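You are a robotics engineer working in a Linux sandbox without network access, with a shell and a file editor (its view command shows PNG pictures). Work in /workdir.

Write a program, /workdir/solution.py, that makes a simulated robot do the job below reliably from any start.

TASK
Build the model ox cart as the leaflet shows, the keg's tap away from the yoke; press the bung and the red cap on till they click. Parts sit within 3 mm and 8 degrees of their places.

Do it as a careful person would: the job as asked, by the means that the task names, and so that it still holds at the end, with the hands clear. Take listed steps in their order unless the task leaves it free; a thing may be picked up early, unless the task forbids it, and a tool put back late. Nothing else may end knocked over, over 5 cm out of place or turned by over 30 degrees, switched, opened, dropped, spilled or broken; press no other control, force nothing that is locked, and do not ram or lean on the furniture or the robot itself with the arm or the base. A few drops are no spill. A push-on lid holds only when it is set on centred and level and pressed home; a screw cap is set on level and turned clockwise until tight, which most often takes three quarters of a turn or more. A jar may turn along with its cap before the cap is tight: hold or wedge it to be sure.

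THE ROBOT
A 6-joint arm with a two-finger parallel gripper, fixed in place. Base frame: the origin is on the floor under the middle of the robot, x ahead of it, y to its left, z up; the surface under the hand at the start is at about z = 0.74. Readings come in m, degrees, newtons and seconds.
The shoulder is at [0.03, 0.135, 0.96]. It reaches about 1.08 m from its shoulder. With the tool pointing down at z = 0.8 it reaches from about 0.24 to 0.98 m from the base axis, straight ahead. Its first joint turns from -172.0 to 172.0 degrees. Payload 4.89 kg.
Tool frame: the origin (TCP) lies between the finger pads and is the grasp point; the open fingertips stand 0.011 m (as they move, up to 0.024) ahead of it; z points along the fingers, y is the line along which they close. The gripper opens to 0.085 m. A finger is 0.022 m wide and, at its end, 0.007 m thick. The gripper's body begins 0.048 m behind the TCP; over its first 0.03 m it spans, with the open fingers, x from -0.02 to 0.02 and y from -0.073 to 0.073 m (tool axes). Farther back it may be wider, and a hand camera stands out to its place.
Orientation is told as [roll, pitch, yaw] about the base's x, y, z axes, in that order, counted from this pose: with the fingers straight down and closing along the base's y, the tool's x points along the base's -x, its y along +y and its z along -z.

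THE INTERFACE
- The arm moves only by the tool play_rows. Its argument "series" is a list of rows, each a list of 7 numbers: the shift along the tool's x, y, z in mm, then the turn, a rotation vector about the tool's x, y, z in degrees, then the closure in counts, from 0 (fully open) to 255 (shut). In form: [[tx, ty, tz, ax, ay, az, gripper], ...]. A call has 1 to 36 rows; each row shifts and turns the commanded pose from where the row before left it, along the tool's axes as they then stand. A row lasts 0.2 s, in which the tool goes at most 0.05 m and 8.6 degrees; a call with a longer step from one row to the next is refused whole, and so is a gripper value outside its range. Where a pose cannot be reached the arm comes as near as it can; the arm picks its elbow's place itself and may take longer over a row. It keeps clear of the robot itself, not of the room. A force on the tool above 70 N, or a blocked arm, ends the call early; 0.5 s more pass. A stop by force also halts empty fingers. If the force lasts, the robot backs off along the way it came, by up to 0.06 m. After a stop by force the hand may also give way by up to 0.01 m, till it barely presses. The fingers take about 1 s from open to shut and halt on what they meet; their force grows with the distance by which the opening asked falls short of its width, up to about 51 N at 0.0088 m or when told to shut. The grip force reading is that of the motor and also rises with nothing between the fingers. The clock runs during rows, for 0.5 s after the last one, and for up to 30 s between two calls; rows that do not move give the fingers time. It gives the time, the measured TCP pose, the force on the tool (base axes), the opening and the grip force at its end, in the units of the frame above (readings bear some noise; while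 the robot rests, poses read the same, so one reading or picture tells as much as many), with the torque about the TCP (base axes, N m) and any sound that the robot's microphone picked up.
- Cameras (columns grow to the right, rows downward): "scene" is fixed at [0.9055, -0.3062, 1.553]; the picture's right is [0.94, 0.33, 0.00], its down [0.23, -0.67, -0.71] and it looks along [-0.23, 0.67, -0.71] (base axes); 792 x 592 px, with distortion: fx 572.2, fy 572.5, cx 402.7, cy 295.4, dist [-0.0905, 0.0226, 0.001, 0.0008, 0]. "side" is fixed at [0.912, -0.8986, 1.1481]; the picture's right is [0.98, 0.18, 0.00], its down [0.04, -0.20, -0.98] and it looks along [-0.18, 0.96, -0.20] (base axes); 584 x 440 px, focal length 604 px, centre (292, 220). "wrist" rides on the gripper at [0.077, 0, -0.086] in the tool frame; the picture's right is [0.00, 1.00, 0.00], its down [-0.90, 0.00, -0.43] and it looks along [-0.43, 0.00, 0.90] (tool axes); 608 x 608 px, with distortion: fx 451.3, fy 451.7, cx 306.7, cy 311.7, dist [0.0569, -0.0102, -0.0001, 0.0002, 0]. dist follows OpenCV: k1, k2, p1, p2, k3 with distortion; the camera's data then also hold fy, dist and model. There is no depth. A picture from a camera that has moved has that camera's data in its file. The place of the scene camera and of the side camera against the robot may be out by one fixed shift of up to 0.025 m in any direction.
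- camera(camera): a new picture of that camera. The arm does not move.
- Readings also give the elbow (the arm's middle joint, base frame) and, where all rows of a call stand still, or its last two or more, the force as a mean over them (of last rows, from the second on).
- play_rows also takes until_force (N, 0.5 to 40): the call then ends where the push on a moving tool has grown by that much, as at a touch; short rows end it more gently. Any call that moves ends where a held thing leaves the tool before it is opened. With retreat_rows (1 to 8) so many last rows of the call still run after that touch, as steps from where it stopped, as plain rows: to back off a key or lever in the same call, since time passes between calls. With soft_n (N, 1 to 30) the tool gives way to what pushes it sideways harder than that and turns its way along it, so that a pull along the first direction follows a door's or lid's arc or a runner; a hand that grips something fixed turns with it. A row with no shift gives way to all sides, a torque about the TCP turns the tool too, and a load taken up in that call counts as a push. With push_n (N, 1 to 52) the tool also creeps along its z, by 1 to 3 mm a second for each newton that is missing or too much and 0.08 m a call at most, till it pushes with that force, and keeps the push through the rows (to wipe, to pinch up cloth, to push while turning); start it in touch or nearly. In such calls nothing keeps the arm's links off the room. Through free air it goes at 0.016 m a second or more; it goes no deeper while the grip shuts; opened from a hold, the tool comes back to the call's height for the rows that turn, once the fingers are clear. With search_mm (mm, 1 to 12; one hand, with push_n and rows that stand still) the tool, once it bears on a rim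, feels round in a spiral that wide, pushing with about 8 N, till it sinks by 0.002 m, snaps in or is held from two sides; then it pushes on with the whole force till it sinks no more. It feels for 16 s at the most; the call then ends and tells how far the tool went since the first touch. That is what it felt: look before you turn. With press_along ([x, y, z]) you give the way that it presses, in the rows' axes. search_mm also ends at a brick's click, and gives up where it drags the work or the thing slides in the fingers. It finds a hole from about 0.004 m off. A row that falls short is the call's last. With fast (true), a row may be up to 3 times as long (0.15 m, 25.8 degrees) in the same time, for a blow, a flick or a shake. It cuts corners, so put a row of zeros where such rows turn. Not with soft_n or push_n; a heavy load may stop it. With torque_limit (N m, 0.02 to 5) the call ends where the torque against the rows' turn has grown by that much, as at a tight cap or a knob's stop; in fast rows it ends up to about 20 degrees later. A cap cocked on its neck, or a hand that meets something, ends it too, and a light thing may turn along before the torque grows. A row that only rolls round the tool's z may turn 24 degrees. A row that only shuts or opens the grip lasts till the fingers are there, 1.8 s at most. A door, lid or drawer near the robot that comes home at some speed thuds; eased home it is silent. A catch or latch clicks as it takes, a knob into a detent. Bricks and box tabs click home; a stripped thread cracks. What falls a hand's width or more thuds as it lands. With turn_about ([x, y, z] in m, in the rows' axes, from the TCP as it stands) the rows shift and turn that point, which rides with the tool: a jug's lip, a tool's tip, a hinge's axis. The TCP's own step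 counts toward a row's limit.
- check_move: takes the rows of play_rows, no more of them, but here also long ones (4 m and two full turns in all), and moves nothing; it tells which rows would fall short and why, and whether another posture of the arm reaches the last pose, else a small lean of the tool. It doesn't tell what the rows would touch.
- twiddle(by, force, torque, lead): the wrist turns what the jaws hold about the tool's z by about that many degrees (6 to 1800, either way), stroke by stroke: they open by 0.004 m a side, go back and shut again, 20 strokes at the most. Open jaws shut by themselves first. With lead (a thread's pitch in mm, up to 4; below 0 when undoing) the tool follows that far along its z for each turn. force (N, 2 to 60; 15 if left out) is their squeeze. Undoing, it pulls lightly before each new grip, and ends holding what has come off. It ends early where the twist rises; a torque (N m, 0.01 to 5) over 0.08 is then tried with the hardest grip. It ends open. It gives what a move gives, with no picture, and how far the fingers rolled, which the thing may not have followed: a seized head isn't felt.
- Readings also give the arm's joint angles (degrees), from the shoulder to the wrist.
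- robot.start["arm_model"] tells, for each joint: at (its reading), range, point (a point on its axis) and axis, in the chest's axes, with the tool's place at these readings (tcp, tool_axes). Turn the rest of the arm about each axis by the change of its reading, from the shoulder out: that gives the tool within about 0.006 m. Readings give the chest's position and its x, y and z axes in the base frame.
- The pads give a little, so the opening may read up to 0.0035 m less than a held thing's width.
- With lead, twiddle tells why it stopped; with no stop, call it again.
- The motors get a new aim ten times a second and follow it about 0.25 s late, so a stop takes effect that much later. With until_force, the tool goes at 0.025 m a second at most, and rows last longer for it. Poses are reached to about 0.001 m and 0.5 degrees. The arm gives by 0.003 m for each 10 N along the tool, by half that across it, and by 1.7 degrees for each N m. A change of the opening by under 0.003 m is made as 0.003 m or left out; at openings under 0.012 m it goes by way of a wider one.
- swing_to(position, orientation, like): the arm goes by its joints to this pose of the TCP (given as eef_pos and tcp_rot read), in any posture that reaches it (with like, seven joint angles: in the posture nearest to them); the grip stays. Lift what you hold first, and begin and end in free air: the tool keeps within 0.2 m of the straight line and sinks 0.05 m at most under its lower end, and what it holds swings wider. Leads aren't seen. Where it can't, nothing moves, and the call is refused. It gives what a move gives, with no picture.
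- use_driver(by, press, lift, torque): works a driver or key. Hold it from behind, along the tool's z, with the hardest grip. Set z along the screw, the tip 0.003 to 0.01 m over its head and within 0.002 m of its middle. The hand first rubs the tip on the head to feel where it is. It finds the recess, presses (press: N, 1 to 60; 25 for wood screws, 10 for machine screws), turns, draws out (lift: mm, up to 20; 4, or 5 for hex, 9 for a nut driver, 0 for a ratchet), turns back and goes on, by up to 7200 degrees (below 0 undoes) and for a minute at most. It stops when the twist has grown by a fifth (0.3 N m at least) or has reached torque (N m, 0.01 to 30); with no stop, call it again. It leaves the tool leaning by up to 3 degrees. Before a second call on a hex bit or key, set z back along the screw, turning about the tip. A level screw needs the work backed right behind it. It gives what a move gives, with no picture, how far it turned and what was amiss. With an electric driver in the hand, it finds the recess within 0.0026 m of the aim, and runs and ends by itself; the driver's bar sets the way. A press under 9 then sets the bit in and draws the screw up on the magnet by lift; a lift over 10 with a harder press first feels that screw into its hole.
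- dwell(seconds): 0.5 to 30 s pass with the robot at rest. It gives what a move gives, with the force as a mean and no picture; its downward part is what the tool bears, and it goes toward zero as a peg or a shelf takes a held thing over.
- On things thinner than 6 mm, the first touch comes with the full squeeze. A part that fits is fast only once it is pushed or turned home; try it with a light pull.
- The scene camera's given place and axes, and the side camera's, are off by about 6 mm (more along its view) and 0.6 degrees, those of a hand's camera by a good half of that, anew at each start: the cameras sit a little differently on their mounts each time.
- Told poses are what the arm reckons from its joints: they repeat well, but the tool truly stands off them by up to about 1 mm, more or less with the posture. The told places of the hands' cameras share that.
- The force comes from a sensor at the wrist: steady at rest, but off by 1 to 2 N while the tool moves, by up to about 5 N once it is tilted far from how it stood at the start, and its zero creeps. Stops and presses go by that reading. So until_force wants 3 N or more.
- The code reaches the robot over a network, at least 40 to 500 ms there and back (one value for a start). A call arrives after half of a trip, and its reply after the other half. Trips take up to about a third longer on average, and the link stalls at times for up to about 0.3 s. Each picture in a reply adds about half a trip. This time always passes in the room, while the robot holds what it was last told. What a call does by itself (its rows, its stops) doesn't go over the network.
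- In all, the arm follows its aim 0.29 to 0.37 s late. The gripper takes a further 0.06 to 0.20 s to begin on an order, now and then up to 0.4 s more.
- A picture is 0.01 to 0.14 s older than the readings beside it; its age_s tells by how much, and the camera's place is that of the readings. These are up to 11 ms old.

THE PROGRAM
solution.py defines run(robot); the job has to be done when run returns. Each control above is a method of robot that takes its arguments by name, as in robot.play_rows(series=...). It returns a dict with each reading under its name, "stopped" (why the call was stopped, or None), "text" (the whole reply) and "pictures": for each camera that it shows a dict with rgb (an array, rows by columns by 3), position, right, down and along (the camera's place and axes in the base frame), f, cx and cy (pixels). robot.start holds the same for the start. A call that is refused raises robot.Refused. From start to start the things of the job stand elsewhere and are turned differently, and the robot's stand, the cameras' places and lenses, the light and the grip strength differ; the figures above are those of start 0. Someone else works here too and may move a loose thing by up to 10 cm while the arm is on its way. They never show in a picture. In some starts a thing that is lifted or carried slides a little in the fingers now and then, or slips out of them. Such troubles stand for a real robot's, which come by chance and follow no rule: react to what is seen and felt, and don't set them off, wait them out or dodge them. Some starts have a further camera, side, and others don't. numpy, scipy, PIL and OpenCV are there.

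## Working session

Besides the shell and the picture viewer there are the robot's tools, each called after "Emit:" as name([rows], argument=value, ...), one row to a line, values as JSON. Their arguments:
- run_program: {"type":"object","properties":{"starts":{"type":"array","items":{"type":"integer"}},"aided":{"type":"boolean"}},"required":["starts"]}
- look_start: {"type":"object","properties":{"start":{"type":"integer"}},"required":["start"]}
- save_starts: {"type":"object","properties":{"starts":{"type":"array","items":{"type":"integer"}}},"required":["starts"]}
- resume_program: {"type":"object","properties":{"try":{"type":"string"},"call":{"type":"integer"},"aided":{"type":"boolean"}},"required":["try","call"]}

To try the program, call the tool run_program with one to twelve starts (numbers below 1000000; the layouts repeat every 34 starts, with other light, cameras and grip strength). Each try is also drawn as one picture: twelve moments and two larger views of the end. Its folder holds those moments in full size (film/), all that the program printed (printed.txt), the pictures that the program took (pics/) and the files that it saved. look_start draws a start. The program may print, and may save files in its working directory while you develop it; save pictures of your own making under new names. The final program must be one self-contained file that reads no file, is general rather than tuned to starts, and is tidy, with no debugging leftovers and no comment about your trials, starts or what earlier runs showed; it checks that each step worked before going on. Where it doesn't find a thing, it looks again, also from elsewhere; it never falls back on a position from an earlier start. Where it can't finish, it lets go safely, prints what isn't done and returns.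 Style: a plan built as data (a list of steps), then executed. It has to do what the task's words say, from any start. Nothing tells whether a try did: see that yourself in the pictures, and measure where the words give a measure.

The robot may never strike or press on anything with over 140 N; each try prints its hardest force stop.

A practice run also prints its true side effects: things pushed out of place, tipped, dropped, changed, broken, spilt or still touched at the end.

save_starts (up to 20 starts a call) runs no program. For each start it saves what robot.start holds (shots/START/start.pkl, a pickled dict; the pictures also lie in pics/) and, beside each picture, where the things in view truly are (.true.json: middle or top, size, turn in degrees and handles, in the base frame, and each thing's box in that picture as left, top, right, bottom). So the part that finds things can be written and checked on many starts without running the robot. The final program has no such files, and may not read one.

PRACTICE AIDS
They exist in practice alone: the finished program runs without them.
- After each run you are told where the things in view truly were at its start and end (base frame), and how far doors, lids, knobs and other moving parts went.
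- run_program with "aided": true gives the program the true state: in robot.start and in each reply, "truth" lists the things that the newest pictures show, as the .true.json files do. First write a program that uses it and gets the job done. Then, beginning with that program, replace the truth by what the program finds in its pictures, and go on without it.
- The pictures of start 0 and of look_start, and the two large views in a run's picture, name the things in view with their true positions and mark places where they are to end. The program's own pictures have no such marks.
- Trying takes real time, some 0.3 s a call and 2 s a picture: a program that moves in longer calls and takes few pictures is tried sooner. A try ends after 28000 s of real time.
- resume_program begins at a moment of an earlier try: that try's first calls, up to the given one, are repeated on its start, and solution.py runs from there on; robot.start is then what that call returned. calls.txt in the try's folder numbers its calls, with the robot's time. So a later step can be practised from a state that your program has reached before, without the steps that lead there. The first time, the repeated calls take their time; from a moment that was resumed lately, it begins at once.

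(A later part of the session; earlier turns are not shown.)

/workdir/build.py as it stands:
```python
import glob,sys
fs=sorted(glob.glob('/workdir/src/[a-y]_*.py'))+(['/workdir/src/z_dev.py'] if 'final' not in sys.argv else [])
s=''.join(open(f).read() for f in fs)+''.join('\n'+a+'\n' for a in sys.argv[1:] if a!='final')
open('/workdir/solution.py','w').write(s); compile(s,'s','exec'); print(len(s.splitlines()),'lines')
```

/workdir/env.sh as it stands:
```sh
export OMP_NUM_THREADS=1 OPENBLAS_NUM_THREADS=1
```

```bash
cd /workdir; . ./env.sh; ls runs | tail -10; for s in 27 3 64 28; do echo == $s; grep "EXP\|PRINT\|TEXT" runs/027_start$s/log.txt | sed 's/array(//g; s/  */ /g; s/\[ /[/g; s/ p[0-9]* [0-9]*s\]/]/; s/EXP //' | cut -c1-90 | paste - - | head -16; done; python score.py 27
```

```text
024_start64
024_start66
025_start27
025_start28
025_start3
025_start64
027_start27
027_start28
027_start3
027_start64
== 27
[145] rel short 6.0 now 8.3 [0.1 0.8 0.8]	[148] truth tilt 30 [([486.0, 404.0, 922.0], 0)] [0]
[162] rel short 5.8 now 7.7 [0.5 1.4 0.9]	[165] truth tilt 30 [([485.0, 403.0, 922.0], 2)] [0]
[179] rel short 5.8 now 8.1 [-0.3 0.3 0.6]	[182] truth tilt 30 [([486.0, 403.0, 922.0], 2)] [0]
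[196] rel short 6.6 now 7.9 [0.1 -1.2 1.9]	[199] truth tilt 30 [([486.0, 403.0, 922.0], 0)] [0]
[213] rel short 6.1 now 8.5 [-1. 0. 0.3]	[216] truth tilt 30 [([486.0, 403.0, 922.0], 1)] [0]
[230] rel short 5.9 now 8.2 [0.1 -0.1 0.5]	[233] truth tilt 30 [([486.0, 403.0, 922.0], 2)] [0]
[247] rel short 6.0 now 8.4 [-0.5 0.1 -0.1]	[250] truth tilt 30 [([486.0, 403.0, 922.0], 3)] [0]
[264] rel short 5.9 now 8.3 [0.5 0.4 1. ]	[267] truth tilt 30 [([486.0, 403.0, 922.0], 3)] [0]
[281] rel short 5.7 now 7.7 [0.1 0.1 0.9]	[284] truth tilt 30 [([487.0, 403.0, 922.0], 2)] [0]
[298] rel short 6.5 now 8.7 [0.6 1.2 0.6]	[301] truth tilt 30 [([487.0, 403.0, 922.0], 2)] [0]
[315] rel short 5.8 now 8.3 [0.6 0.5 0.3]	[318] truth tilt 30 [([486.0, 403.0, 922.0], 2)] [0]
[336] TEXT None ['heard: snap'] [-2.7, 0.0, 31.4]	[339] PRINT The ox cart is built.
== 3
[111] PRINT fit bung: the bung is not where it was	[113] PRINT Not done: fit bung, press bung
== 64
[148] rel short 6.2 now 8.6 [-0.1 0.5 0.6]	[151] truth tilt 30 [([544.0, 382.0, 922.0], 0)] [0]
[165] rel short 5.7 now 7.8 [-0.2 -0.1 0.6]	[168] truth tilt 30 [([544.0, 382.0, 922.0], 1)] [0]
[182] rel short 6.3 now 8.3 [0.3 0. 0.6]	[185] truth tilt 30 [([544.0, 382.0, 922.0], 2)] [0]
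[199] rel short 6.2 now 8.0 [0.1 0. 0.2]	[202] truth tilt 30 [([544.0, 382.0, 922.0], 0)] [0]
[216] rel short 5.6 now 8.0 [-0.1 0.3 0.3]	[219] truth tilt 30 [([545.0, 382.0, 922.0], 0)] [0]
[233] rel short 6.4 now 8.6 [0.7 -0.3 -0.4]	[236] truth tilt 30 [([545.0, 382.0, 922.0], 0)] [0]
[250] rel short 6.5 now 8.4 [0.9 0. 0.3]	[253] truth tilt 30 [([544.0, 382.0, 922.0], 0)] [0]
[267] rel short 6.4 now 8.6 [-0.2 -0.1 0.1]	[270] truth tilt 30 [([545.0, 382.0, 922.0], 0)] [0]
[284] rel short 6.0 now 7.6 [0.3 0.3 1.7]	[287] truth tilt 30 [([545.0, 382.0, 922.0], 0)] [0]
[301] rel short 6.3 now 8.5 [-0.2 -0.2 0.5]	[304] truth tilt 30 [([545.0, 381.0, 922.0], 1)] [0]
[318] rel short 6.3 now 8.3 [0. -0.2 0. ]	[321] truth tilt 30 [([546.0, 381.0, 922.0], 0)] [0]
[339] TEXT None ['heard: snap'] [-1.6, -1.0, 38.0]	[342] PRINT The ox cart is built.
== 28
[145] rel short 6.1 now 8.2 [0.2 0.4 1.3]	[148] truth tilt 30 [([458.0, 406.0, 922.0], 1)] [0]
[162] rel short 5.9 now 8.2 [-0.1 0.3 0.2]	[165] truth tilt 30 [([458.0, 407.0, 922.0], 2)] [0]
[179] rel short 6.3 now 8.3 [-0.2 -0.2 0.3]	[182] truth tilt 30 [([459.0, 407.0, 922.0], 2)] [0]
[196] rel short 6.2 now 8.4 [0. 0.9 0. ]	[199] truth tilt 30 [([459.0, 406.0, 922.0], 2)] [0]
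[213] rel short 6.3 now 8.4 [0.4 -0.2 0.4]	[216] truth tilt 30 [([459.0, 407.0, 922.0], 3)] [0]
[230] rel short 6.3 now 8.1 [-0.5 -0.2 0.5]	[233] truth tilt 30 [([459.0, 407.0, 922.0], 3)] [0]
[247] rel short 6.1 now 8.4 [0.1 -0.1 0.3]	[250] truth tilt 30 [([459.0, 407.0, 922.0], 2)] [0]
[264] rel short 5.9 now 8.2 [-0.3 -0.3 -0.6]	[267] truth tilt 30 [([459.0, 407.0, 922.0], 2)] [0]
[281] rel short 6.0 now 8.0 [-0.6 -0.6 0.9]	[284] truth tilt 30 [([458.0, 407.0, 922.0], 1)] [0]
[298] rel short 6.6 now 8.5 [-0.5 0.5 0.8]	[301] truth tilt 30 [([459.0, 407.0, 922.0], 3)] [0]
[315] rel short 6.2 now 8.2 [0.4 0.9 -0.1]	[318] truth tilt 30 [([459.0, 407.0, 922.0], 2)] [0]
[336] TEXT None ['heard: snap'] [-2.7, -0.1, 38.0]	[339] PRINT The ox cart is built.
027_start27 wheel2:216.1/90 linchpin2:333.3/90 stake6:444.5/0 saddle2:1.2/0 keg1:1.7/0 yoke1:362.2/0 bung1:9.1/2
027_start28 wheel2:261.9/90 linchpin2:159.1/90 stake6:311.9/0 saddle2:1.4/0 keg1:1.7/0 yoke1:284.1/0 bung1:9.2/2
027_start3 wheel2:248.8/90 linchpin2:357.5/90 stake6:329.9/0 saddle2:0.9/0 keg1:0.5/0 yoke1:480.5/0 bung1:386.2/90
027_start64 wheel2:366.8/90 linchpin2:198.8/90 stake6:391.1/0 saddle2:1.0/0 keg1:1.9/0 yoke1:560.4/0 bung1:9.3/0
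```

```bash
cd /workdir; . ./env.sh; python build.py
```

```text
2380 lines
```

Emit:
run_program(starts=[32,66,100,41,44,46,52,55], aided=true)

```text
start 32: the program ran to its end; ended at 1323 s after 515 calls; force stops 0; side effects: none; picture: runs/028_start32/film.png
truly, at the start (base frame, m): cart frame middle [0.623, 0.546, 0.803], turned 43.0 degrees; cart wheel middle [0.344, 0.402, 0.805], turned -38.0 degrees; linchpin middle [0.513, 0.362, 0.746], turned -120.0 degrees; cart wheel middle [0.391, 0.462, 0.805], turned -38.0 degrees; linchpin middle [0.55, 0.749, 0.746], turned -8.0 degrees; stake middle [0.378, 0.756, 0.799], turned -51.0 degrees; stake middle [0.409, 0.718, 0.799], turned -51.0 degrees; stake middle [0.441, 0.679, 0.799], turned -51.0 degrees; stake middle [0.339, 0.725, 0.799], turned -51.0 degrees; stake middle [0.371, 0.686, 0.799], turned -51.0 degrees; stake middle [0.402, 0.647, 0.799], turned -51.0 degrees; keg saddle middle [0.459, 0.301, 0.756], turned -55.0 degrees; keg saddle middle [0.987, 0.247, 0.756], turned -168.0 degrees; little keg middle [0.753, 0.478, 0.768], turned -154.0 degrees; yoke middle [0.902, 0.131, 0.788], turned -45.0 degrees; bung middle [0.731, 0.108, 0.749], turned 114.0 degrees
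truly, at the end (base frame, m): cart frame middle [0.598, 0.522, 0.803], turned 43.0 degrees; cart wheel middle [0.519, 0.54, 0.817], turned 43.0 degrees; linchpin middle [0.628, 0.423, 0.825], turned -137.0 degrees; cart wheel middle [0.611, 0.442, 0.817], turned -137.0 degrees; linchpin middle [0.504, 0.558, 0.825], turned 13.0 degrees; stake middle [0.491, 0.477, 0.875], turned 58.0 degrees; stake middle [0.594, 0.462, 0.875], turned 134.0 degrees; stake middle [0.64, 0.505, 0.875], turned 73.0 degrees; stake middle [0.547, 0.418, 0.875], turned 59.0 degrees; stake middle [0.537, 0.521, 0.875], turned 133.0 degrees; stake middle [0.584, 0.565, 0.875], turned 58.0 degrees; keg saddle middle [0.587, 0.51, 0.849], turned -137.0 degrees; keg saddle middle [0.545, 0.472, 0.849], turned -137.0 degrees; little keg middle [0.557, 0.483, 0.88], turned 43.0 degrees; yoke middle [0.697, 0.614, 0.84], turned 43.0 degrees; bung middle [0.566, 0.491, 0.913], turned 134.0 degrees
check cart: the keg is out of place
The ox cart is built.

start 66: the program ran to its end; ended at 1336 s after 535 calls; force stops 0; side effects: none; picture: runs/028_start66/film.png
truly, at the start (base frame, m): cart frame middle [0.623, 0.546, 0.803], turned 43.0 degrees; cart wheel middle [0.344, 0.402, 0.805], turned -38.0 degrees; linchpin middle [0.513, 0.362, 0.746], turned -120.0 degrees; cart wheel middle [0.391, 0.462, 0.805], turned -38.0 degrees; linchpin middle [0.55, 0.749, 0.746], turned -8.0 degrees; stake middle [0.378, 0.756, 0.799], turned -51.0 degrees; stake middle [0.409, 0.718, 0.799], turned -51.0 degrees; stake middle [0.441, 0.679, 0.799], turned -51.0 degrees; stake middle [0.339, 0.725, 0.799], turned -51.0 degrees; stake middle [0.371, 0.686, 0.799], turned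 -51.0 degrees; stake middle [0.402, 0.647, 0.799], turned -51.0 degrees; keg saddle middle [0.459, 0.301, 0.756], turned -55.0 degrees; keg saddle middle [0.987, 0.247, 0.756], turned -168.0 degrees; little keg middle [0.753, 0.478, 0.768], turned -154.0 degrees; yoke middle [0.902, 0.131, 0.788], turned -45.0 degrees; bung middle [0.731, 0.108, 0.749], turned 114.0 degrees
truly, at the end (base frame, m): cart frame middle [0.599, 0.525, 0.803], turned 43.0 degrees; cart wheel middle [0.52, 0.543, 0.817], turned -137.0 degrees; linchpin middle [0.629, 0.427, 0.825], turned -89.0 degrees; cart wheel middle [0.612, 0.445, 0.817], turned 43.0 degrees; linchpin middle [0.504, 0.56, 0.825], turned 3.0 degrees; stake middle [0.492, 0.481, 0.875], turned 58.0 degrees; stake middle [0.594, 0.465, 0.875], turned 116.0 degrees; stake middle [0.64, 0.508, 0.875], turned 59.0 degrees; stake middle [0.547, 0.421, 0.875], turned 42.0 degrees; stake middle [0.538, 0.524, 0.875], turned 133.0 degrees; stake middle [0.585, 0.568, 0.875], turned 58.0 degrees; keg saddle middle [0.587, 0.514, 0.849], turned -137.0 degrees; keg saddle middle [0.546, 0.475, 0.849], turned -136.0 degrees; little keg middle [0.557, 0.486, 0.88], turned 43.0 degrees; yoke middle [0.698, 0.617, 0.84], turned 43.0 degrees; bung middle [0.566, 0.494, 0.913], turned 112.0 degrees
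fit pin: the arm was stopped on its way
check cart: the keg is out of place
The ox cart is built.

start 100: the program ran to its end; ended at 1226 s after 518 calls; force stops 0; side effects: none; picture: runs/028_start100/film.png
truly, at the start (base frame, m): cart frame middle [0.623, 0.546, 0.803], turned 43.0 degrees; cart wheel middle [0.344, 0.402, 0.805], turned -38.0 degrees; linchpin middle [0.513, 0.362, 0.746], turned -120.0 degrees; cart wheel middle [0.391, 0.462, 0.805], turned -38.0 degrees; linchpin middle [0.55, 0.749, 0.746], turned -8.0 degrees; stake middle [0.378, 0.756, 0.799], turned -51.0 degrees; stake middle [0.409, 0.718, 0.799], turned -51.0 degrees; stake middle [0.441, 0.679, 0.799], turned -51.0 degrees; stake middle [0.339, 0.725, 0.799], turned -51.0 degrees; stake middle [0.371, 0.686, 0.799], turned -51.0 degrees; stake middle [0.402, 0.647, 0.799], turned -51.0 degrees; keg saddle middle [0.459, 0.301, 0.756], turned -55.0 degrees; keg saddle middle [0.987, 0.247, 0.756], turned -168.0 degrees; little keg middle [0.753, 0.478, 0.768], turned -154.0 degrees; yoke middle [0.902, 0.131, 0.788], turned -45.0 degrees; bung middle [0.731, 0.108, 0.749], turned 114.0 degrees
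truly, at the end (base frame, m): cart frame middle [0.602, 0.519, 0.803], turned 43.0 degrees; cart wheel middle [0.523, 0.537, 0.817], turned -137.0 degrees; linchpin middle [0.633, 0.421, 0.825], turned -132.0 degrees; cart wheel middle [0.615, 0.439, 0.817], turned -137.0 degrees; linchpin middle [0.507, 0.555, 0.825], turned 51.0 degrees; stake middle [0.495, 0.474, 0.875], turned 58.0 degrees; stake middle [0.597, 0.458, 0.875], turned 133.0 degrees; stake middle [0.644, 0.502, 0.875], turned 58.0 degrees; stake middle [0.551, 0.414, 0.875], turned 58.0 degrees; stake middle [0.541, 0.519, 0.875], turned 133.0 degrees; stake middle [0.588, 0.561, 0.875], turned 58.0 degrees; keg saddle middle [0.59, 0.507, 0.849], turned -137.0 degrees; keg saddle middle [0.55, 0.469, 0.849], turned -137.0 degrees; little keg middle [0.561, 0.481, 0.88], turned 43.0 degrees; yoke middle [0.7, 0.611, 0.84], turned 43.0 degrees; bung middle [0.57, 0.489, 0.913], turned 134.0 degrees
check cart: the keg is out of place
The ox cart is built.

start 41: the program ran to its end; ended at 1267 s after 526 calls; force stops 0; side effects: none; picture: runs/028_start41/film.png
truly, at the start (base frame, m): cart frame middle [0.567, 0.387, 0.803], turned -45.0 degrees; cart wheel middle [0.266, 0.491, 0.805], turned -58.0 degrees; linchpin middle [0.403, 0.348, 0.746], turned -23.0 degrees; cart wheel middle [0.331, 0.531, 0.805], turned -58.0 degrees; linchpin middle [0.651, 0.561, 0.746], turned -77.0 degrees; stake middle [0.399, 0.749, 0.799], turned -26.0 degrees; stake middle [0.444, 0.728, 0.799], turned -26.0 degrees; stake middle [0.489, 0.706, 0.799], turned -26.0 degrees; stake middle [0.377, 0.704, 0.799], turned -26.0 degrees; stake middle [0.422, 0.683, 0.799],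 turned -26.0 degrees; stake middle [0.467, 0.661, 0.799], turned -26.0 degrees; keg saddle middle [0.546, 0.21, 0.756], turned -140.0 degrees; keg saddle middle [0.604, 0.136, 0.756], turned 119.0 degrees; little keg middle [0.806, 0.31, 0.782], turned 53.0 degrees; yoke middle [0.866, 0.095, 0.788], turned -45.0 degrees; bung middle [0.689, 0.242, 0.749], turned -109.0 degrees
truly, at the end (base frame, m): cart frame middle [0.567, 0.387, 0.803], turned -45.0 degrees; cart wheel middle [0.488, 0.371, 0.817], turned 135.0 degrees; linchpin middle [0.471, 0.354, 0.825], turned 120.0 degrees; cart wheel middle [0.583, 0.466, 0.817], turned 135.0 degrees; linchpin middle [0.601, 0.483, 0.825], turned -1.0 degrees; stake middle [0.462, 0.435, 0.875], turned -30.0 degrees; stake middle [0.551, 0.344, 0.875], turned -30.0 degrees; stake middle [0.565, 0.448, 0.875], turned 14.0 degrees; stake middle [0.506, 0.39, 0.875], turned 45.0 degrees; stake middle [0.519, 0.493, 0.875], turned -49.0 degrees; stake middle [0.61, 0.403, 0.875], turned -30.0 degrees; keg saddle middle [0.555, 0.399, 0.849], turned 135.0 degrees; keg saddle middle [0.515, 0.439, 0.849], turned -45.0 degrees; little keg middle [0.527, 0.428, 0.88], turned -45.0 degrees; yoke middle [0.662, 0.291, 0.84], turned -45.0 degrees; bung middle [0.535, 0.419, 0.913], turned -30.0 degrees
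check cart: the keg is out of place
The ox cart is built.

start 44: the program ran to its end; ended at 3931 s after 1234 calls; force stops 0; side effects: none; picture: runs/028_start44/film.png
truly, at the start (base frame, m): cart frame middle [0.453, 0.514, 0.803], turned -141.0 degrees; cart wheel middle [0.165, 0.619, 0.805], turned -62.0 degrees; linchpin middle [0.404, 0.94, 0.746], turned -37.0 degrees; cart wheel middle [0.233, 0.654, 0.805], turned -62.0 degrees; linchpin middle [0.251, 0.528, 0.746], turned 179.0 degrees; stake middle [0.235, 0.845, 0.799], turned -30.0 degrees; stake middle [0.278, 0.821, 0.799], turned -30.0 degrees; stake middle [0.322, 0.796, 0.799], turned -30.0 degrees; stake middle [0.21, 0.802, 0.799], turned -30.0 degrees; stake middle [0.254, 0.777, 0.799], turned -30.0 degrees; stake middle [0.297, 0.753, 0.799], turned -30.0 degrees; keg saddle middle [0.864, 0.36, 0.756], turned -117.0 degrees; keg saddle middle [0.509, 0.344, 0.756], turned -13.0 degrees; little keg middle [0.675, 0.379, 0.786], turned -144.0 degrees; yoke middle [0.742, 0.182, 0.788], turned -53.0 degrees; bung middle [0.698, 0.098, 0.749], turned -64.0 degrees
truly, at the end (base frame, m): cart frame middle [0.455, 0.517, 0.803], turned -142.0 degrees; cart wheel middle [0.532, 0.492, 0.817], turned -142.0 degrees; linchpin middle [0.547, 0.472, 0.825], turned -52.0 degrees; cart wheel middle [0.449, 0.597, 0.817], turned -142.0 degrees; linchpin middle [0.433, 0.616, 0.825], turned 59.0 degrees; stake middle [0.466, 0.473, 0.875], turned -77.0 degrees; stake middle [0.516, 0.512, 0.875], turned -51.0 degrees; stake middle [0.566, 0.552, 0.875], turned -97.0 degrees; stake middle [0.415, 0.538, 0.875], turned -97.0 degrees; stake middle [0.465, 0.577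, 0.875], turned -52.0 degrees; stake middle [0.515, 0.616, 0.875], turned -96.0 degrees; keg saddle middle [0.468, 0.527, 0.849], turned -142.0 degrees; keg saddle middle [0.513, 0.562, 0.849], turned 38.0 degrees; little keg middle [0.498, 0.551, 0.88], turned -141.0 degrees; yoke middle [0.349, 0.434, 0.84], turned -142.0 degrees; bung middle [0.489, 0.544, 0.913], turned 143.0 degrees
fit pin: the arm was stopped on its way
fit bung: the bung is not in its place
fit bung: the bung is not where it was
press bung: the bung is not where it was
The ox cart is built.

start 46: the program ran to its end; ended at 474 s after 238 calls; force stops 0; side effects: none; picture: runs/028_start46/film.png
truly, at the start (base frame, m): cart frame middle [0.562, 0.455, 0.803], turned -47.0 degrees; cart wheel middle [0.244, 0.516, 0.805], turned -35.0 degrees; linchpin middle [0.453, 0.278, 0.746], turned 60.0 degrees; cart wheel middle [0.288, 0.578, 0.805], turned -35.0 degrees; linchpin middle [0.416, 0.825, 0.746], turned -61.0 degrees; stake middle [0.315, 0.751, 0.799], turned -51.0 degrees; stake middle [0.347, 0.712, 0.799], turned -51.0 degrees; stake middle [0.378, 0.673, 0.799], turned -51.0 degrees; stake middle [0.276, 0.719, 0.799], turned -51.0 degrees; stake middle [0.308, 0.68, 0.799], turned -51.0 degrees; stake middle [0.339, 0.641, 0.799], turned -51.0 degrees; keg saddle middle [0.915, 0.167, 0.756], turned 44.0 degrees; keg saddle middle [0.653, 0.112, 0.758], turned 99.0 degrees; little keg middle [0.669, 0.237, 0.786], turned 38.0 degrees; yoke middle [0.803, 0.106, 0.788], turned -48.0 degrees; bung middle [0.742, 0.012, 0.749], turned 154.0 degrees
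truly, at the end (base frame, m): cart frame middle [0.562, 0.455, 0.803], turned -47.0 degrees; cart wheel middle [0.244, 0.516, 0.805], turned -35.0 degrees; linchpin middle [0.453, 0.278, 0.746], turned 60.0 degrees; cart wheel middle [0.288, 0.578, 0.805], turned -35.0 degrees; linchpin middle [0.416, 0.825, 0.746], turned -61.0 degrees; stake middle [0.315, 0.751, 0.799], turned -51.0 degrees; stake middle [0.347, 0.712, 0.799], turned -51.0 degrees; stake middle [0.378, 0.673, 0.799], turned -51.0 degrees; stake middle [0.276, 0.719, 0.799], turned -51.0 degrees; stake middle [0.308, 0.68, 0.799], turned -51.0 degrees; stake middle [0.339, 0.641, 0.799], turned -51.0 degrees; keg saddle middle [0.915, 0.167, 0.756], turned 44.0 degrees; keg saddle middle [0.653, 0.112, 0.758], turned 99.0 degrees; little keg middle [0.669, 0.237, 0.786], turned 38.0 degrees; yoke middle [0.803, 0.106, 0.788], turned -48.0 degrees; bung middle [0.742, 0.012, 0.749], turned 154.0 degrees
survey table: the cart's frame is not to be seen
fit wheel: the hand can't get at the wheel
fit wheel: the hand can't get at the wheel
fit wheel: the hand can't get at the wheel
fit wheel: the hand can't get at the wheel
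fit wheel: the hand can't get at the wheel
fit wheel: the hand can't get at the wheel
fit wheel: the hand can't get at the wheel
fit wheel: the hand can't get at the wheel
fit wheel: the hand can't get at the wheel
fit wheel: the hand can't get at the wheel
Not done: fit wheel, fit wheel, fit pin, fit pin, fit saddle, fit saddle, fit keg, fit bung, press bung, check cart, fit stake, fit stake, fit stake, fit stake, fit stake, fit stake, bring_near pole, fit yoke, fit cap, press cap, check cart

start 52: the program ran to its end; ended at 1190 s after 488 calls; force stops 0; side effects: none; picture: runs/028_start52/film.png
truly, at the start (base frame, m): cart frame middle [0.601, 0.529, 0.803], turned 55.0 degrees; cart wheel middle [0.327, 0.583, 0.805], turned -57.0 degrees; linchpin middle [0.523, 0.851, 0.746], turned -4.0 degrees; cart wheel middle [0.391, 0.624, 0.805], turned -57.0 degrees; linchpin middle [0.363, 0.914, 0.746], turned -19.0 degrees; stake middle [0.38, 0.832, 0.799], turned -48.0 degrees; stake middle [0.413, 0.795, 0.799], turned -48.0 degrees; stake middle [0.446, 0.758, 0.799], turned -48.0 degrees; stake middle [0.342, 0.799, 0.799], turned -48.0 degrees; stake middle [0.376, 0.761, 0.799], turned -48.0 degrees; stake middle [0.409, 0.724, 0.799], turned -48.0 degrees; keg saddle middle [1.0, 0.383, 0.756], turned 65.0 degrees; keg saddle middle [0.797, 0.154, 0.756], turned -64.0 degrees; little keg middle [0.675, 0.245, 0.768], turned 51.0 degrees; yoke middle [0.937, 0.237, 0.788], turned -45.0 degrees; bung middle [0.956, 0.148, 0.749], turned 86.0 degrees
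truly, at the end (base frame, m): cart frame middle [0.601, 0.529, 0.803], turned 55.0 degrees; cart wheel middle [0.52, 0.531, 0.817], turned 55.0 degrees; linchpin middle [0.65, 0.441, 0.825], turned -162.0 degrees; cart wheel middle [0.63, 0.454, 0.817], turned -125.0 degrees; linchpin middle [0.501, 0.545, 0.825], turned 95.0 degrees; stake middle [0.505, 0.463, 0.875], turned 71.0 degrees; stake middle [0.542, 0.515, 0.875], turned 146.0 degrees; stake middle [0.645, 0.521, 0.875], turned 71.0 degrees; stake middle [0.572, 0.417, 0.875], turned 71.0 degrees; stake middle [0.609, 0.469, 0.875], turned 146.0 degrees; stake middle [0.578, 0.568, 0.875], turned 71.0 degrees; keg saddle middle [0.56, 0.47, 0.849], turned 55.0 degrees; keg saddle middle [0.592, 0.516, 0.849], turned -125.0 degrees; little keg middle [0.569, 0.483, 0.88], turned 55.0 degrees; yoke middle [0.678, 0.64, 0.84], turned -125.0 degrees; bung middle [0.576, 0.492, 0.913], turned 130.0 degrees
The ox cart is built.

start 55: the program ran to its end; ended at 1140 s after 454 calls; force stops 0; side effects: none; picture: runs/028_start55/film.png
truly, at the start (base frame, m): cart frame middle [0.663, 0.481, 0.803], turned -43.0 degrees; cart wheel middle [0.333, 0.516, 0.805], turned -52.0 degrees; linchpin middle [0.295, 0.662, 0.746], turned -8.0 degrees; cart wheel middle [0.392, 0.563, 0.805], turned -52.0 degrees; linchpin middle [0.391, 0.709, 0.746], turned 53.0 degrees; stake middle [0.495, 0.833, 0.799], turned -50.0 degrees; stake middle [0.527, 0.795, 0.799], turned -50.0 degrees; stake middle [0.559, 0.756, 0.799], turned -50.0 degrees; stake middle [0.456, 0.801, 0.799], turned -50.0 degrees; stake middle [0.488, 0.762, 0.799], turned -50.0 degrees; stake middle [0.52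, 0.724, 0.799], turned -50.0 degrees; keg saddle middle [0.473, 0.339, 0.756], turned -5.0 degrees; keg saddle middle [0.571, 0.301, 0.756], turned 35.0 degrees; little keg middle [0.763, 0.317, 0.769], turned -137.0 degrees; yoke middle [0.869, 0.083, 0.788], turned -52.0 degrees; bung middle [0.631, 0.239, 0.749], turned 51.0 degrees
truly, at the end (base frame, m): cart frame middle [0.663, 0.481, 0.803], turned -43.0 degrees; cart wheel middle [0.584, 0.462, 0.817], turned 137.0 degrees; linchpin middle [0.568, 0.445, 0.825], turned 137.0 degrees; cart wheel middle [0.676, 0.561, 0.817], turned 137.0 degrees; linchpin middle [0.693, 0.578, 0.825], turned -41.0 degrees; stake middle [0.556, 0.525, 0.875], turned 152.0 degrees; stake middle [0.649, 0.438, 0.875], turned -178.0 degrees; stake middle [0.658, 0.542, 0.875], turned 2.0 degrees; stake middle [0.602, 0.482, 0.875], turned 48.0 degrees; stake middle [0.611, 0.585, 0.875], turned -42.0 degrees; stake middle [0.705, 0.498, 0.875], turned -28.0 degrees; keg saddle middle [0.611, 0.531, 0.849], turned -43.0 degrees; keg saddle middle [0.651, 0.493, 0.849], turned 137.0 degrees; little keg middle [0.623, 0.52, 0.88], turned -43.0 degrees; yoke middle [0.762, 0.39, 0.84], turned -43.0 degrees; bung middle [0.632, 0.511, 0.913], turned -131.0 degrees
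The ox cart is built.
```

```bash
cd /workdir; . ./env.sh; n=$(ls runs | tail -1 | cut -c1-3); echo $n; python score.py $n
```

```text
028
028_start100 wheel2:1.1/90 linchpin2:1.0/5 stake6:1.0/0 saddle2:1.2/0 keg1:1.1/0 yoke1:1.1/0 bung1:1.1/1
028_start32 wheel2:1.1/90 linchpin2:1.7/5 stake6:1.1/0 saddle2:1.4/0 keg1:0.4/0 yoke1:1.0/0 bung1:0.8/1
028_start41 wheel2:1.2/90 linchpin2:1.0/5 stake6:1.1/0 saddle2:0.6/0 keg1:0.7/0 yoke1:0.8/0 bung1:0.3/0
028_start44 wheel2:1.1/90 linchpin2:1.1/5 stake6:0.9/0 saddle2:0.7/0 keg1:2.1/0 yoke1:1.0/0 bung1:1.6/0
028_start46 wheel2:250.0/90 linchpin2:338.4/90 stake6:289.9/0 saddle2:481.5/15 keg1:312.2/0 yoke1:295.7/0 bung1:545.6/90
028_start52 wheel2:1.2/90 linchpin2:1.5/5 stake6:1.1/0 saddle2:1.2/0 keg1:0.9/0 yoke1:0.7/0 bung1:0.7/0
028_start55 wheel2:1.3/90 linchpin2:0.9/5 stake6:0.9/0 saddle2:1.4/0 keg1:1.6/0 yoke1:1.4/0 bung1:2.0/1
028_start66 wheel2:1.2/90 linchpin2:1.6/5 stake6:1.0/0 saddle2:0.7/0 keg1:0.4/0 yoke1:0.6/0 bung1:0.4/0
```

```bash
cd /workdir && ls runs | tail -12 && wc -l src/*.py && cat env.sh && cat lg.sh && head -c 3000 runs/028_start46/printed.txt
```

```text
027_start27
027_start28
027_start3
027_start64
028_start100
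028_start32
028_start41
028_start44
028_start46
028_start52
028_start55
028_start66
   153 src/a_geo.py
   204 src/b_shape.py
   224 src/c_models.py
   179 src/d_view.py
   251 src/e_find.py
   183 src/f_arm.py
   266 src/g_grasp.py
   325 src/h_scene.py
   497 src/i_job.py
    98 src/z_dev.py
  2380 total
export OMP_NUM_THREADS=1 OPENBLAS_NUM_THREADS=1
#!/bin/bash
# lg.sh run from to [grep -v pattern]
f=$(ls -d runs/$(printf %03d ${1%%_*})_start$( [[ $1 == *_* ]] && echo ${1##*_} || echo '*') | head -1)/log.txt
awk -v a=$2 -v b=$3 '{n=substr($1,2)+0; if(n>=a&&n<=b)print}' $f | grep -v "feel 40 False\|feel 15 False\|${4:-zzzz}" | sed 's/array(//g; s/  */ /g; s/\[ /[/g' | cut -c1-${W:-170}
survey table: the cart's frame is not to be seen
fit wheel: the hand can't get at the wheel
fit wheel: the hand can't get at the wheel
fit wheel: the hand can't get at the wheel
fit wheel: the hand can't get at the wheel
fit wheel: the hand can't get at the wheel
fit wheel: the hand can't get at the wheel
fit wheel: the hand can't get at the wheel
fit wheel: the hand can't get at the wheel
fit wheel: the hand can't get at the wheel
fit wheel: the hand can't get at the wheel
Not done: fit wheel, fit wheel, fit pin, fit pin, fit saddle, fit saddle, fit keg, fit bung, press bung, check cart, fit stake, fit stake, fit stake, fit stake, fit stake, fit stake, bring_near pole, fit yoke, fit cap, press cap, check cart
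```

```bash
cd /workdir && cat src/h_scene.py
```

```text
# ---------------------------------------------------------------- keeping track of the table

KIT = {"keg": 1, "saddle": 2, "pin": 2, "bung": 1, "cap": 1}
MIDDLE, SPAN = np.array([520.0, 520.0, TABLE]), 750

# Sweeps over the table: the hand's distance from the robot, its bearing, its yaw against that bearing, its slant.
SWEEPS = [
    [(500, b, 0, 0) for b in (80, 48, 16)] + [(790, b, 0, 0) for b in range(2, 85, 16)]
    + [(700, b, 0, 35) for b in (68, 52, 36, 20)],
    [(800, b, 90, 0) for b in range(65, -20, -16)] + [(560, b, 70, 0) for b in (-15, 10, 35, 60)]
    + [(560, b, -90, 0) for b in (100, 75, 50, 25)] + [(800, b, -90, 0) for b in range(25, 100, 16)],
]


class Thing:
    """Something on the table, the host that it sits in or on, if any, and whether its pose is in doubt."""

    def __init__(self, kind, T, host=None):
        self.kind, self.shape, self.T, self.host, self.doubted = kind, SHAPES[kind], T, host, False

    def rides(self, other):
        return self.host is not None and (self.host is other or self.host.rides(other))

    @property
    def middle(self):
        return apply(self.T, self.shape.middle)


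def looking(yaw, slant=0):
    """The hand pointing down, slanted the way that its camera looks."""
    return turn(Z, yaw) @ TOOL_DOWN @ turn(Y, -slant)


def pads_view(pictures, mount, opening):
    """The mean of some pictures, in which only the fingers stay sharp, with the camera placed to fit their pads."""
    view = View(dict(pictures[0], rgb=sum(np.float32(p["rgb"]) for p in pictures) / len(pictures)), mount)
    pads, here = pads_shape(opening), np.eye(4)
    shifts = np.array([pose(mount[:3, :3] @ v) for v in np.mgrid[-12:13, -10:11, -16:17].reshape(3, -1).T])
    view.T = inv(shifts[Trace(pads, here, view).support(shifts).argmax()]) @ mount
    view.T = inv(fit(pads, here, [view], stiffness((3, 3, 3, 0.5, 0.5, 0.5)), (), (4, 3, 2, 2), pivot=view.T[:3, 3])) @ view.T
    view.tool = here
    return view


def adjusted(mount, sights):
    """Refines the camera's mount together with the poses of sights, each a (shape, pose, views, others, spread)."""
    first, poses = [mount] + [s[1] for s in sights], [mount] + [s[1] for s in sights]
    stiff = 1 / np.square(np.concatenate([(4, 4, 4, 0.7, 0.7, 0.7)] + [s[4] for s in sights]))
    for reach in (6, 4, 3, 2, 2):
        H, g = np.diag(stiff), stiff * np.concatenate([offset(T, U, 0 * X) for T, U in zip(poses, first)])
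        for number, (shape, _, views, others, _) in enumerate(sights, 1):
            for view in views:
                view.T = view.tool @ poses[0]
                trace = Trace(shape, poses[number], view, others).search(reach)
                miss, weight, points, across = trace.errors(poses[number], max(1.5, 1.2 * reach))
                J = np.zeros((len(miss), len(stiff)))
                J[:, :6] = -gradient(points, across, view.T[:3, 3]) @ np.kron(np.eye(2), view.tool[:3, :3])
                J[:, 6 * number:6 * number + 6] = gradient(points, across, poses[number][:3, 3])
                weight = weight / (0.6 * reach) ** 2
                H, g = H + J.T @ (J * weight[:, None]), g + J.T @ (weight * miss)
        poses = [nudged(T, step) for T, step in zip(poses, np.linalg.solve(H, g).reshape(-1, 6))]
    return poses


def table_map(views, bodies, palette):
    """A function that tells how far places lie within the known part of the table.

    That is the outline round all the things and, beside it, the wood whose grain the views agree on at the table's height.
    """
    cell, count, corner = 2.5, 560, np.array([-150, -250, TABLE])
    sums = np.zeros((4, count, count), np.float32)
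    for view in views:
        image = np.dstack([np.log(view.image.mean(2) + 100), palette[view.code(), 0], ~view.covered(view.blockers + bodies)])
        grey, wood, seen = cv2.split(view.from_above(cv2.GaussianBlur(np.float32(image), (0, 0), 1.2), corner, cell, count))
        grain = np.clip(cv2.GaussianBlur(grey, (0, 0), 0.6) - cv2.GaussianBlur(grey, (0, 0), 2), -0.02, 0.02)
        sums += cv2.erode(np.float32(seen > 0.99), np.ones((9, 9))) * np.array([grain, grain ** 2, wood, seen])
    grain, power, wood, seen = sums
    shared, own, wood, seen = (cv2.blur(a, (17, 17)) for a in (grain ** 2 - power, (seen - 1).clip(0) * power, wood, seen))
    known, corners = np.zeros((count, count), np.uint8), np.concatenate([apply(T, shape.corners) for shape, T in bodies])
    cv2.fillConvexPoly(known, cv2.convexHull(np.int32((corners - corner)[:, :2] / cell)), 1)

    def depth(mask):
        return cell * cv2.distanceTransform(mask, cv2.DIST_L2, 5)

    known |= (shared > 0.5 * own + 1e-7) & (wood > 0.75 * seen) & (depth(1 - known) < 170)
    known = np.uint8(depth(np.uint8(depth(1 - known) < 35)) > 35)
    within = depth(known) - depth(1 - known)
    return lambda places: within.T[tuple(np.int32((places - corner)[..., :2] / cell).clip(0, count - 1).T)]


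class Scene:
    """What is known of the things, and the looking that keeps it up to date."""

    def __init__(self, robot):
        self.arm = Arm(robot)
        self.waypoint = self.arm.aim
        self.told = self.mount = inv(self.arm.at) @ camera_pose(robot.start["pictures"]["wrist"])
        self.things, self.decoys = [], []
        self.palette = self.within_table = self.held = self.in_hand = None

    def all(self, *kinds):
        return [t for t in self.things if t.kind in kinds]

    def bodies(self, *without):
        return [(t.shape, t.T) for t in self.things if t not in without and t is not self.held]

    def family(self, thing):
        return [t for t in self.things if t is thing or t.rides(thing)]

    def room(self, without=None):
        return Room(self.arm.kinematics, self.bodies(*self.family(without), *self.family(self.held)))

    def move(self, thing, T):
        for rider in self.things:
            if rider.host is thing:
                self.move(rider, T @ inv(thing.T) @ rider.T)
        thing.T = T

    def travel(self, T, wary=0):
        if np.isnan(self.arm.kinematics.joints(self.arm.aim)[0]):
            self.arm.line(self.waypoint)
        load = self.held and (self.held.shape, self.in_hand)
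        poses = route(self.room(), self.arm.aim, T, self.arm.opening, load)
        if poses is None:
            raise Blocked("there is no free way for the arm")
        self.arm.follow(poses, wary)
        self.waypoint = T

    def view(self, picture):
        tool = camera_pose(picture) @ inv(self.told)
        return View(picture, tool @ self.mount, tool, [(hand_shape(round(self.arm.opening), False), tool)])

    def picture(self):
        """Takes a picture. The arm's readings are made to agree with its place, which is what things are measured from."""
        picture = self.arm.picture()
        self.arm.reckon_from(camera_pose(picture) @ inv(self.told))
        return picture

    def look(self):
        return self.view(self.picture())

    def tour(self, stops):
        """Pictures from those of some tool poses that the arm can get to."""
        pictures = []
        for T in stops:
            try:
                self.travel(T)
            except Blocked:
                continue
            self.arm.open_to(85)
            pictures.append(self.picture())
        return pictures

    def sweep(self, number):
        return self.tour([pose(reach * heading(at) + (TABLE + 320) * Z, looking(at + yaw, slant))
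                          for reach, at, yaw, slant in SWEEPS[number % len(SWEEPS)]])

    def vantages(self, thing, count, distance, slants=(0, 20)):
        """Tool poses from which the camera has a good look at a thing, from different sides."""
        room, others, target, options = self.room(), self.bodies(thing), thing.middle, []
        for yaw, slant, more in itertools.product(range(0, 360, 30), slants, (0, 70, 150)):
            R = looking(yaw, slant)
            along = R @ self.mount[:3, :3] @ unit((0, -0.1, 1))
            T = pose(target - (distance + more) * along - R @ self.mount[:3, 3], R)
            options.append((0.6 * self.arm.kinematics.strain(T) + more / 50 + rotvec(R @ self.arm.aim[:3, :3].T)[2] ** 2 / 4e4, T, along))
        points = apply(thing.T, thing.shape.dots[::12])

        @functools.cache
        def flaw(number):
            T = options[number][1]
            if room.clearance(T, 85) < 19:
                return np.inf
            hidden = np.zeros(len(points), bool)
            for shape, U in others:
                hidden |= shape.hides(apply(inv(U), points), apply(inv(U) @ T, self.mount[:3, 3]))
            return 10 * hidden.mean()

        chosen = []
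        for _ in range(count):
            costs = [cost + sum(max(0, 50 - angle(along, options[c][2])) / 7 for c in chosen) for cost, _, along in options]
            best = (np.inf, None)
            for number in np.argsort(costs):
                if costs[number] < best[0] and number not in chosen:
                    best = min(best, (costs[number] + flaw(number), number), key=lambda b: b[0])
            if best[1] is not None:
                chosen.append(best[1])
        return [options[number][1] for number in chosen]

    def views_of(self, thing, count, distance, slants=(0, 20)):
        return [self.view(p) for p in self.tour(self.vantages(thing, count, distance, slants))]

    def spot(self, kind, views, centre=MIDDLE, span=SPAN, thing=None):
        """The merit and the pose of a thing in the views: of a known one, or else of one more of its kind."""
        others = self.bodies(*self.family(thing))
        fixtures = [(t.shape, t.T) for t in self.all("frame", *RACKS) if kind in PINCHES]
        fallen = bool(thing and fixtures and (thing.doubted or kind == "cap"))
        starts = ([thing.T] if thing else []) + guesses(kind, views, others, fixtures, self.palette, centre, span, fallen)
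        if fallen and kind == "bung":
            starts += outlines_on((SHAPES["frame"], self.all("frame")[0].T), kind, views)
            starts += [keg.T @ U for keg in self.all("keg") if keg.host for U in AT_BUNG_HOLE]
        starts = [T for T in starts if all(np.linalg.norm(apply(T, SHAPES[kind].middle) - d) > 15 for d in self.decoys)]
        return best_fit(kind, starts, views, others, self.palette)

    def add_fixtures(self, views):
        for kind in ("frame", *RACKS):
            if not self.all(kind):
                value, T = self.spot(kind if kind == "frame" else "full " + kind, views)
                if value > 0.5:
                    rack = Thing(kind, T)
                    self.things += [rack] + [Thing(RACKS[kind], T @ U, rack) for _, U in SEATS.get(RACKS.get(kind), [])]
        for _ in range(2 - len(self.all("leaflet"))):
            others = self.bodies()
            hems = guesses("hem", views, others, [], self.palette, MIDDLE, SPAN)
            value, T = max((leaflet_at(hem, views, others, self.palette) for hem in hems), key=lambda f: f[0], default=(0, None))
            if value > 0.35:
                self.things.append(Thing("leaflet", T))

    def add_parts(self, views):
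        for kind, count in KIT.items():
            for _ in range(count - len(self.all(kind))):
                value, T = self.spot(kind, views)
                self.things.append(Thing(kind, T if value > 0.3 else pose(MIDDLE - 100 * Z)))

    def calibrate(self, pads, views):
        fixtures = self.all("frame", *RACKS)
        sights = [(t.shape, t.T, views, self.bodies(t), (5, 5, 1, 0.05, 0.05, 3)) for t in fixtures]
        sights.append((pads_shape(round(self.arm.opening, 1)), np.eye(4), [pads], (), (0.6, 0.6, 0.3, 0.2, 0.15, 0.4)))
        mount, *poses, shift = adjusted(self.mount, sights)
        for thing, T in zip(fixtures, poses):
            self.move(thing, T)
        for view in views:
            view.T = view.tool @ mount
        self.mount, self.told = inv(shift) @ mount, inv(shift) @ self.told

    def survey(self):
        """Finds how the camera sits, the cart's frame, the racks, the leaflets and the loose parts."""
        pictures = self.sweep(0)
        pads = pads_view(pictures, self.told, round(self.arm.opening, 1))
        self.mount, views = pads.T, []
        for number in range(1, len(SWEEPS) + 1):
            views += [self.view(p) for p in pictures]
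            self.palette = palette_from(views)
            self.add_fixtures(views)
            if len(self.all("frame", *RACKS)) > len(RACKS) or number == len(SWEEPS):
                break
            pictures = self.sweep(number)
        if not self.all("frame"):
            raise Setback("the cart's frame is not to be seen")
        views += self.views_of(self.all("frame")[0], 4, 340, [0])
        self.calibrate(pads, views)
        self.add_parts(views)
        self.within_table = table_map(views, self.bodies(), self.palette)

    def inspect(self, thing):
        """Looks at a thing from close by. Gives the views if it is where it was thought to be, or near it."""
        for _ in range(2):
            slants = (0, 20, 40) if thing.doubted else (0, 20)
            views = self.views_of(thing, 3 if thing.kind == "keg" else 2, 170 + 1.1 * thing.shape.radius, slants)
            value, T = self.spot(thing.kind, views, thing.middle, 125, thing)
            if value < 0.5 or agreement(thing.shape, T, views, self.bodies(thing))[1] < 40:
                return None
            moved = np.linalg.norm(apply(T, thing.shape.middle) - thing.middle)
            self.move(thing, T)
            if moved < 35:
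                break
        thing.doubted = False
        return views

    def locate(self, thing):
        """Looks for a thing where it was last, then round about, then all over the table. Gives close views of it."""
        self.decoys, last = [], thing.T
        if close := self.inspect(thing):
            return close
        thing.doubted, rounds = True, [(3, 400, (0, 25)), (5, 330, [35])]
        for number in range(len(rounds) + len(SWEEPS)):
            if number < len(rounds):
                views, region = self.views_of(thing, *rounds[number]), (thing.middle, 320)
            else:
                views, region = [self.view(p) for p in self.sweep(number + 1)], (MIDDLE, SPAN)
            for _ in range(3):
                value, T = self.spot(thing.kind, views, *region, thing)
                if value < 0.35:
                    break
                self.move(thing, T)
                if close := self.inspect(thing):
                    return close
                self.decoys.append(apply(T, thing.shape.middle))
                self.move(thing, last)
        raise Setback(f"a {thing.kind} is not to be seen")

    def refresh(self):
        """Looks over the table for things that have been moved."""
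        views = [self.view(p) for p in self.sweep(0)]
        for thing in self.things:
            others = self.bodies(thing)
            if not thing.host and thing.kind != "leaflet" and merit(thing.shape, thing.T, views, others, self.palette) < 0.4:
                value, T = self.spot(thing.kind, views, thing.middle, 130, thing)
                if value > 0.4:
                    self.move(thing, T)
        self.add_fixtures(views)

    def refit(self, thing, views, spread, others, reaches=(8, 5, 3, 2)):
        """Corrects a thing's pose from some views, and tells whether they show it there."""
        T = fit(thing.shape, thing.T, views, stiffness(spread), others, reaches)
        share, count = agreement(thing.shape, T, views, others)
        seen = share * count / (count + 8) > 0.6 or merit(thing.shape, T, views, others, self.palette) > 0.4
        if seen:
            self.move(thing, T)
        return seen

    def free_places(self, part, count):
        """Bare bits of table, handy for the arm, on which a part can be laid down."""
        grid = np.c_[np.mgrid[0:1000:25, -100:1000:25].reshape(2, -1).T, np.full(40 * 44, TABLE)]
        inside = self.within_table(grid)
        space = np.min([gaps(grid + up * Z, self.bodies(part), 200) for up in (1, 60, 120)], 0) - part.shape.radius
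        costs = np.abs(np.linalg.norm(grid[:, :2], axis=1) - 640) / 8 - np.minimum(space, 80)
        costs += np.linalg.norm(grid - part.middle, axis=1) / 12 - np.minimum(inside, 70 + part.shape.radius)
        costs[(space < 12) | (inside < 25 + part.shape.radius / 2)] = np.inf
        places = []
        while len(places) < count and costs.min() < np.inf:
            places.append(grid[costs.argmin()])
            costs[np.linalg.norm(grid - places[-1], axis=1) < 105] = np.inf
        return places
```

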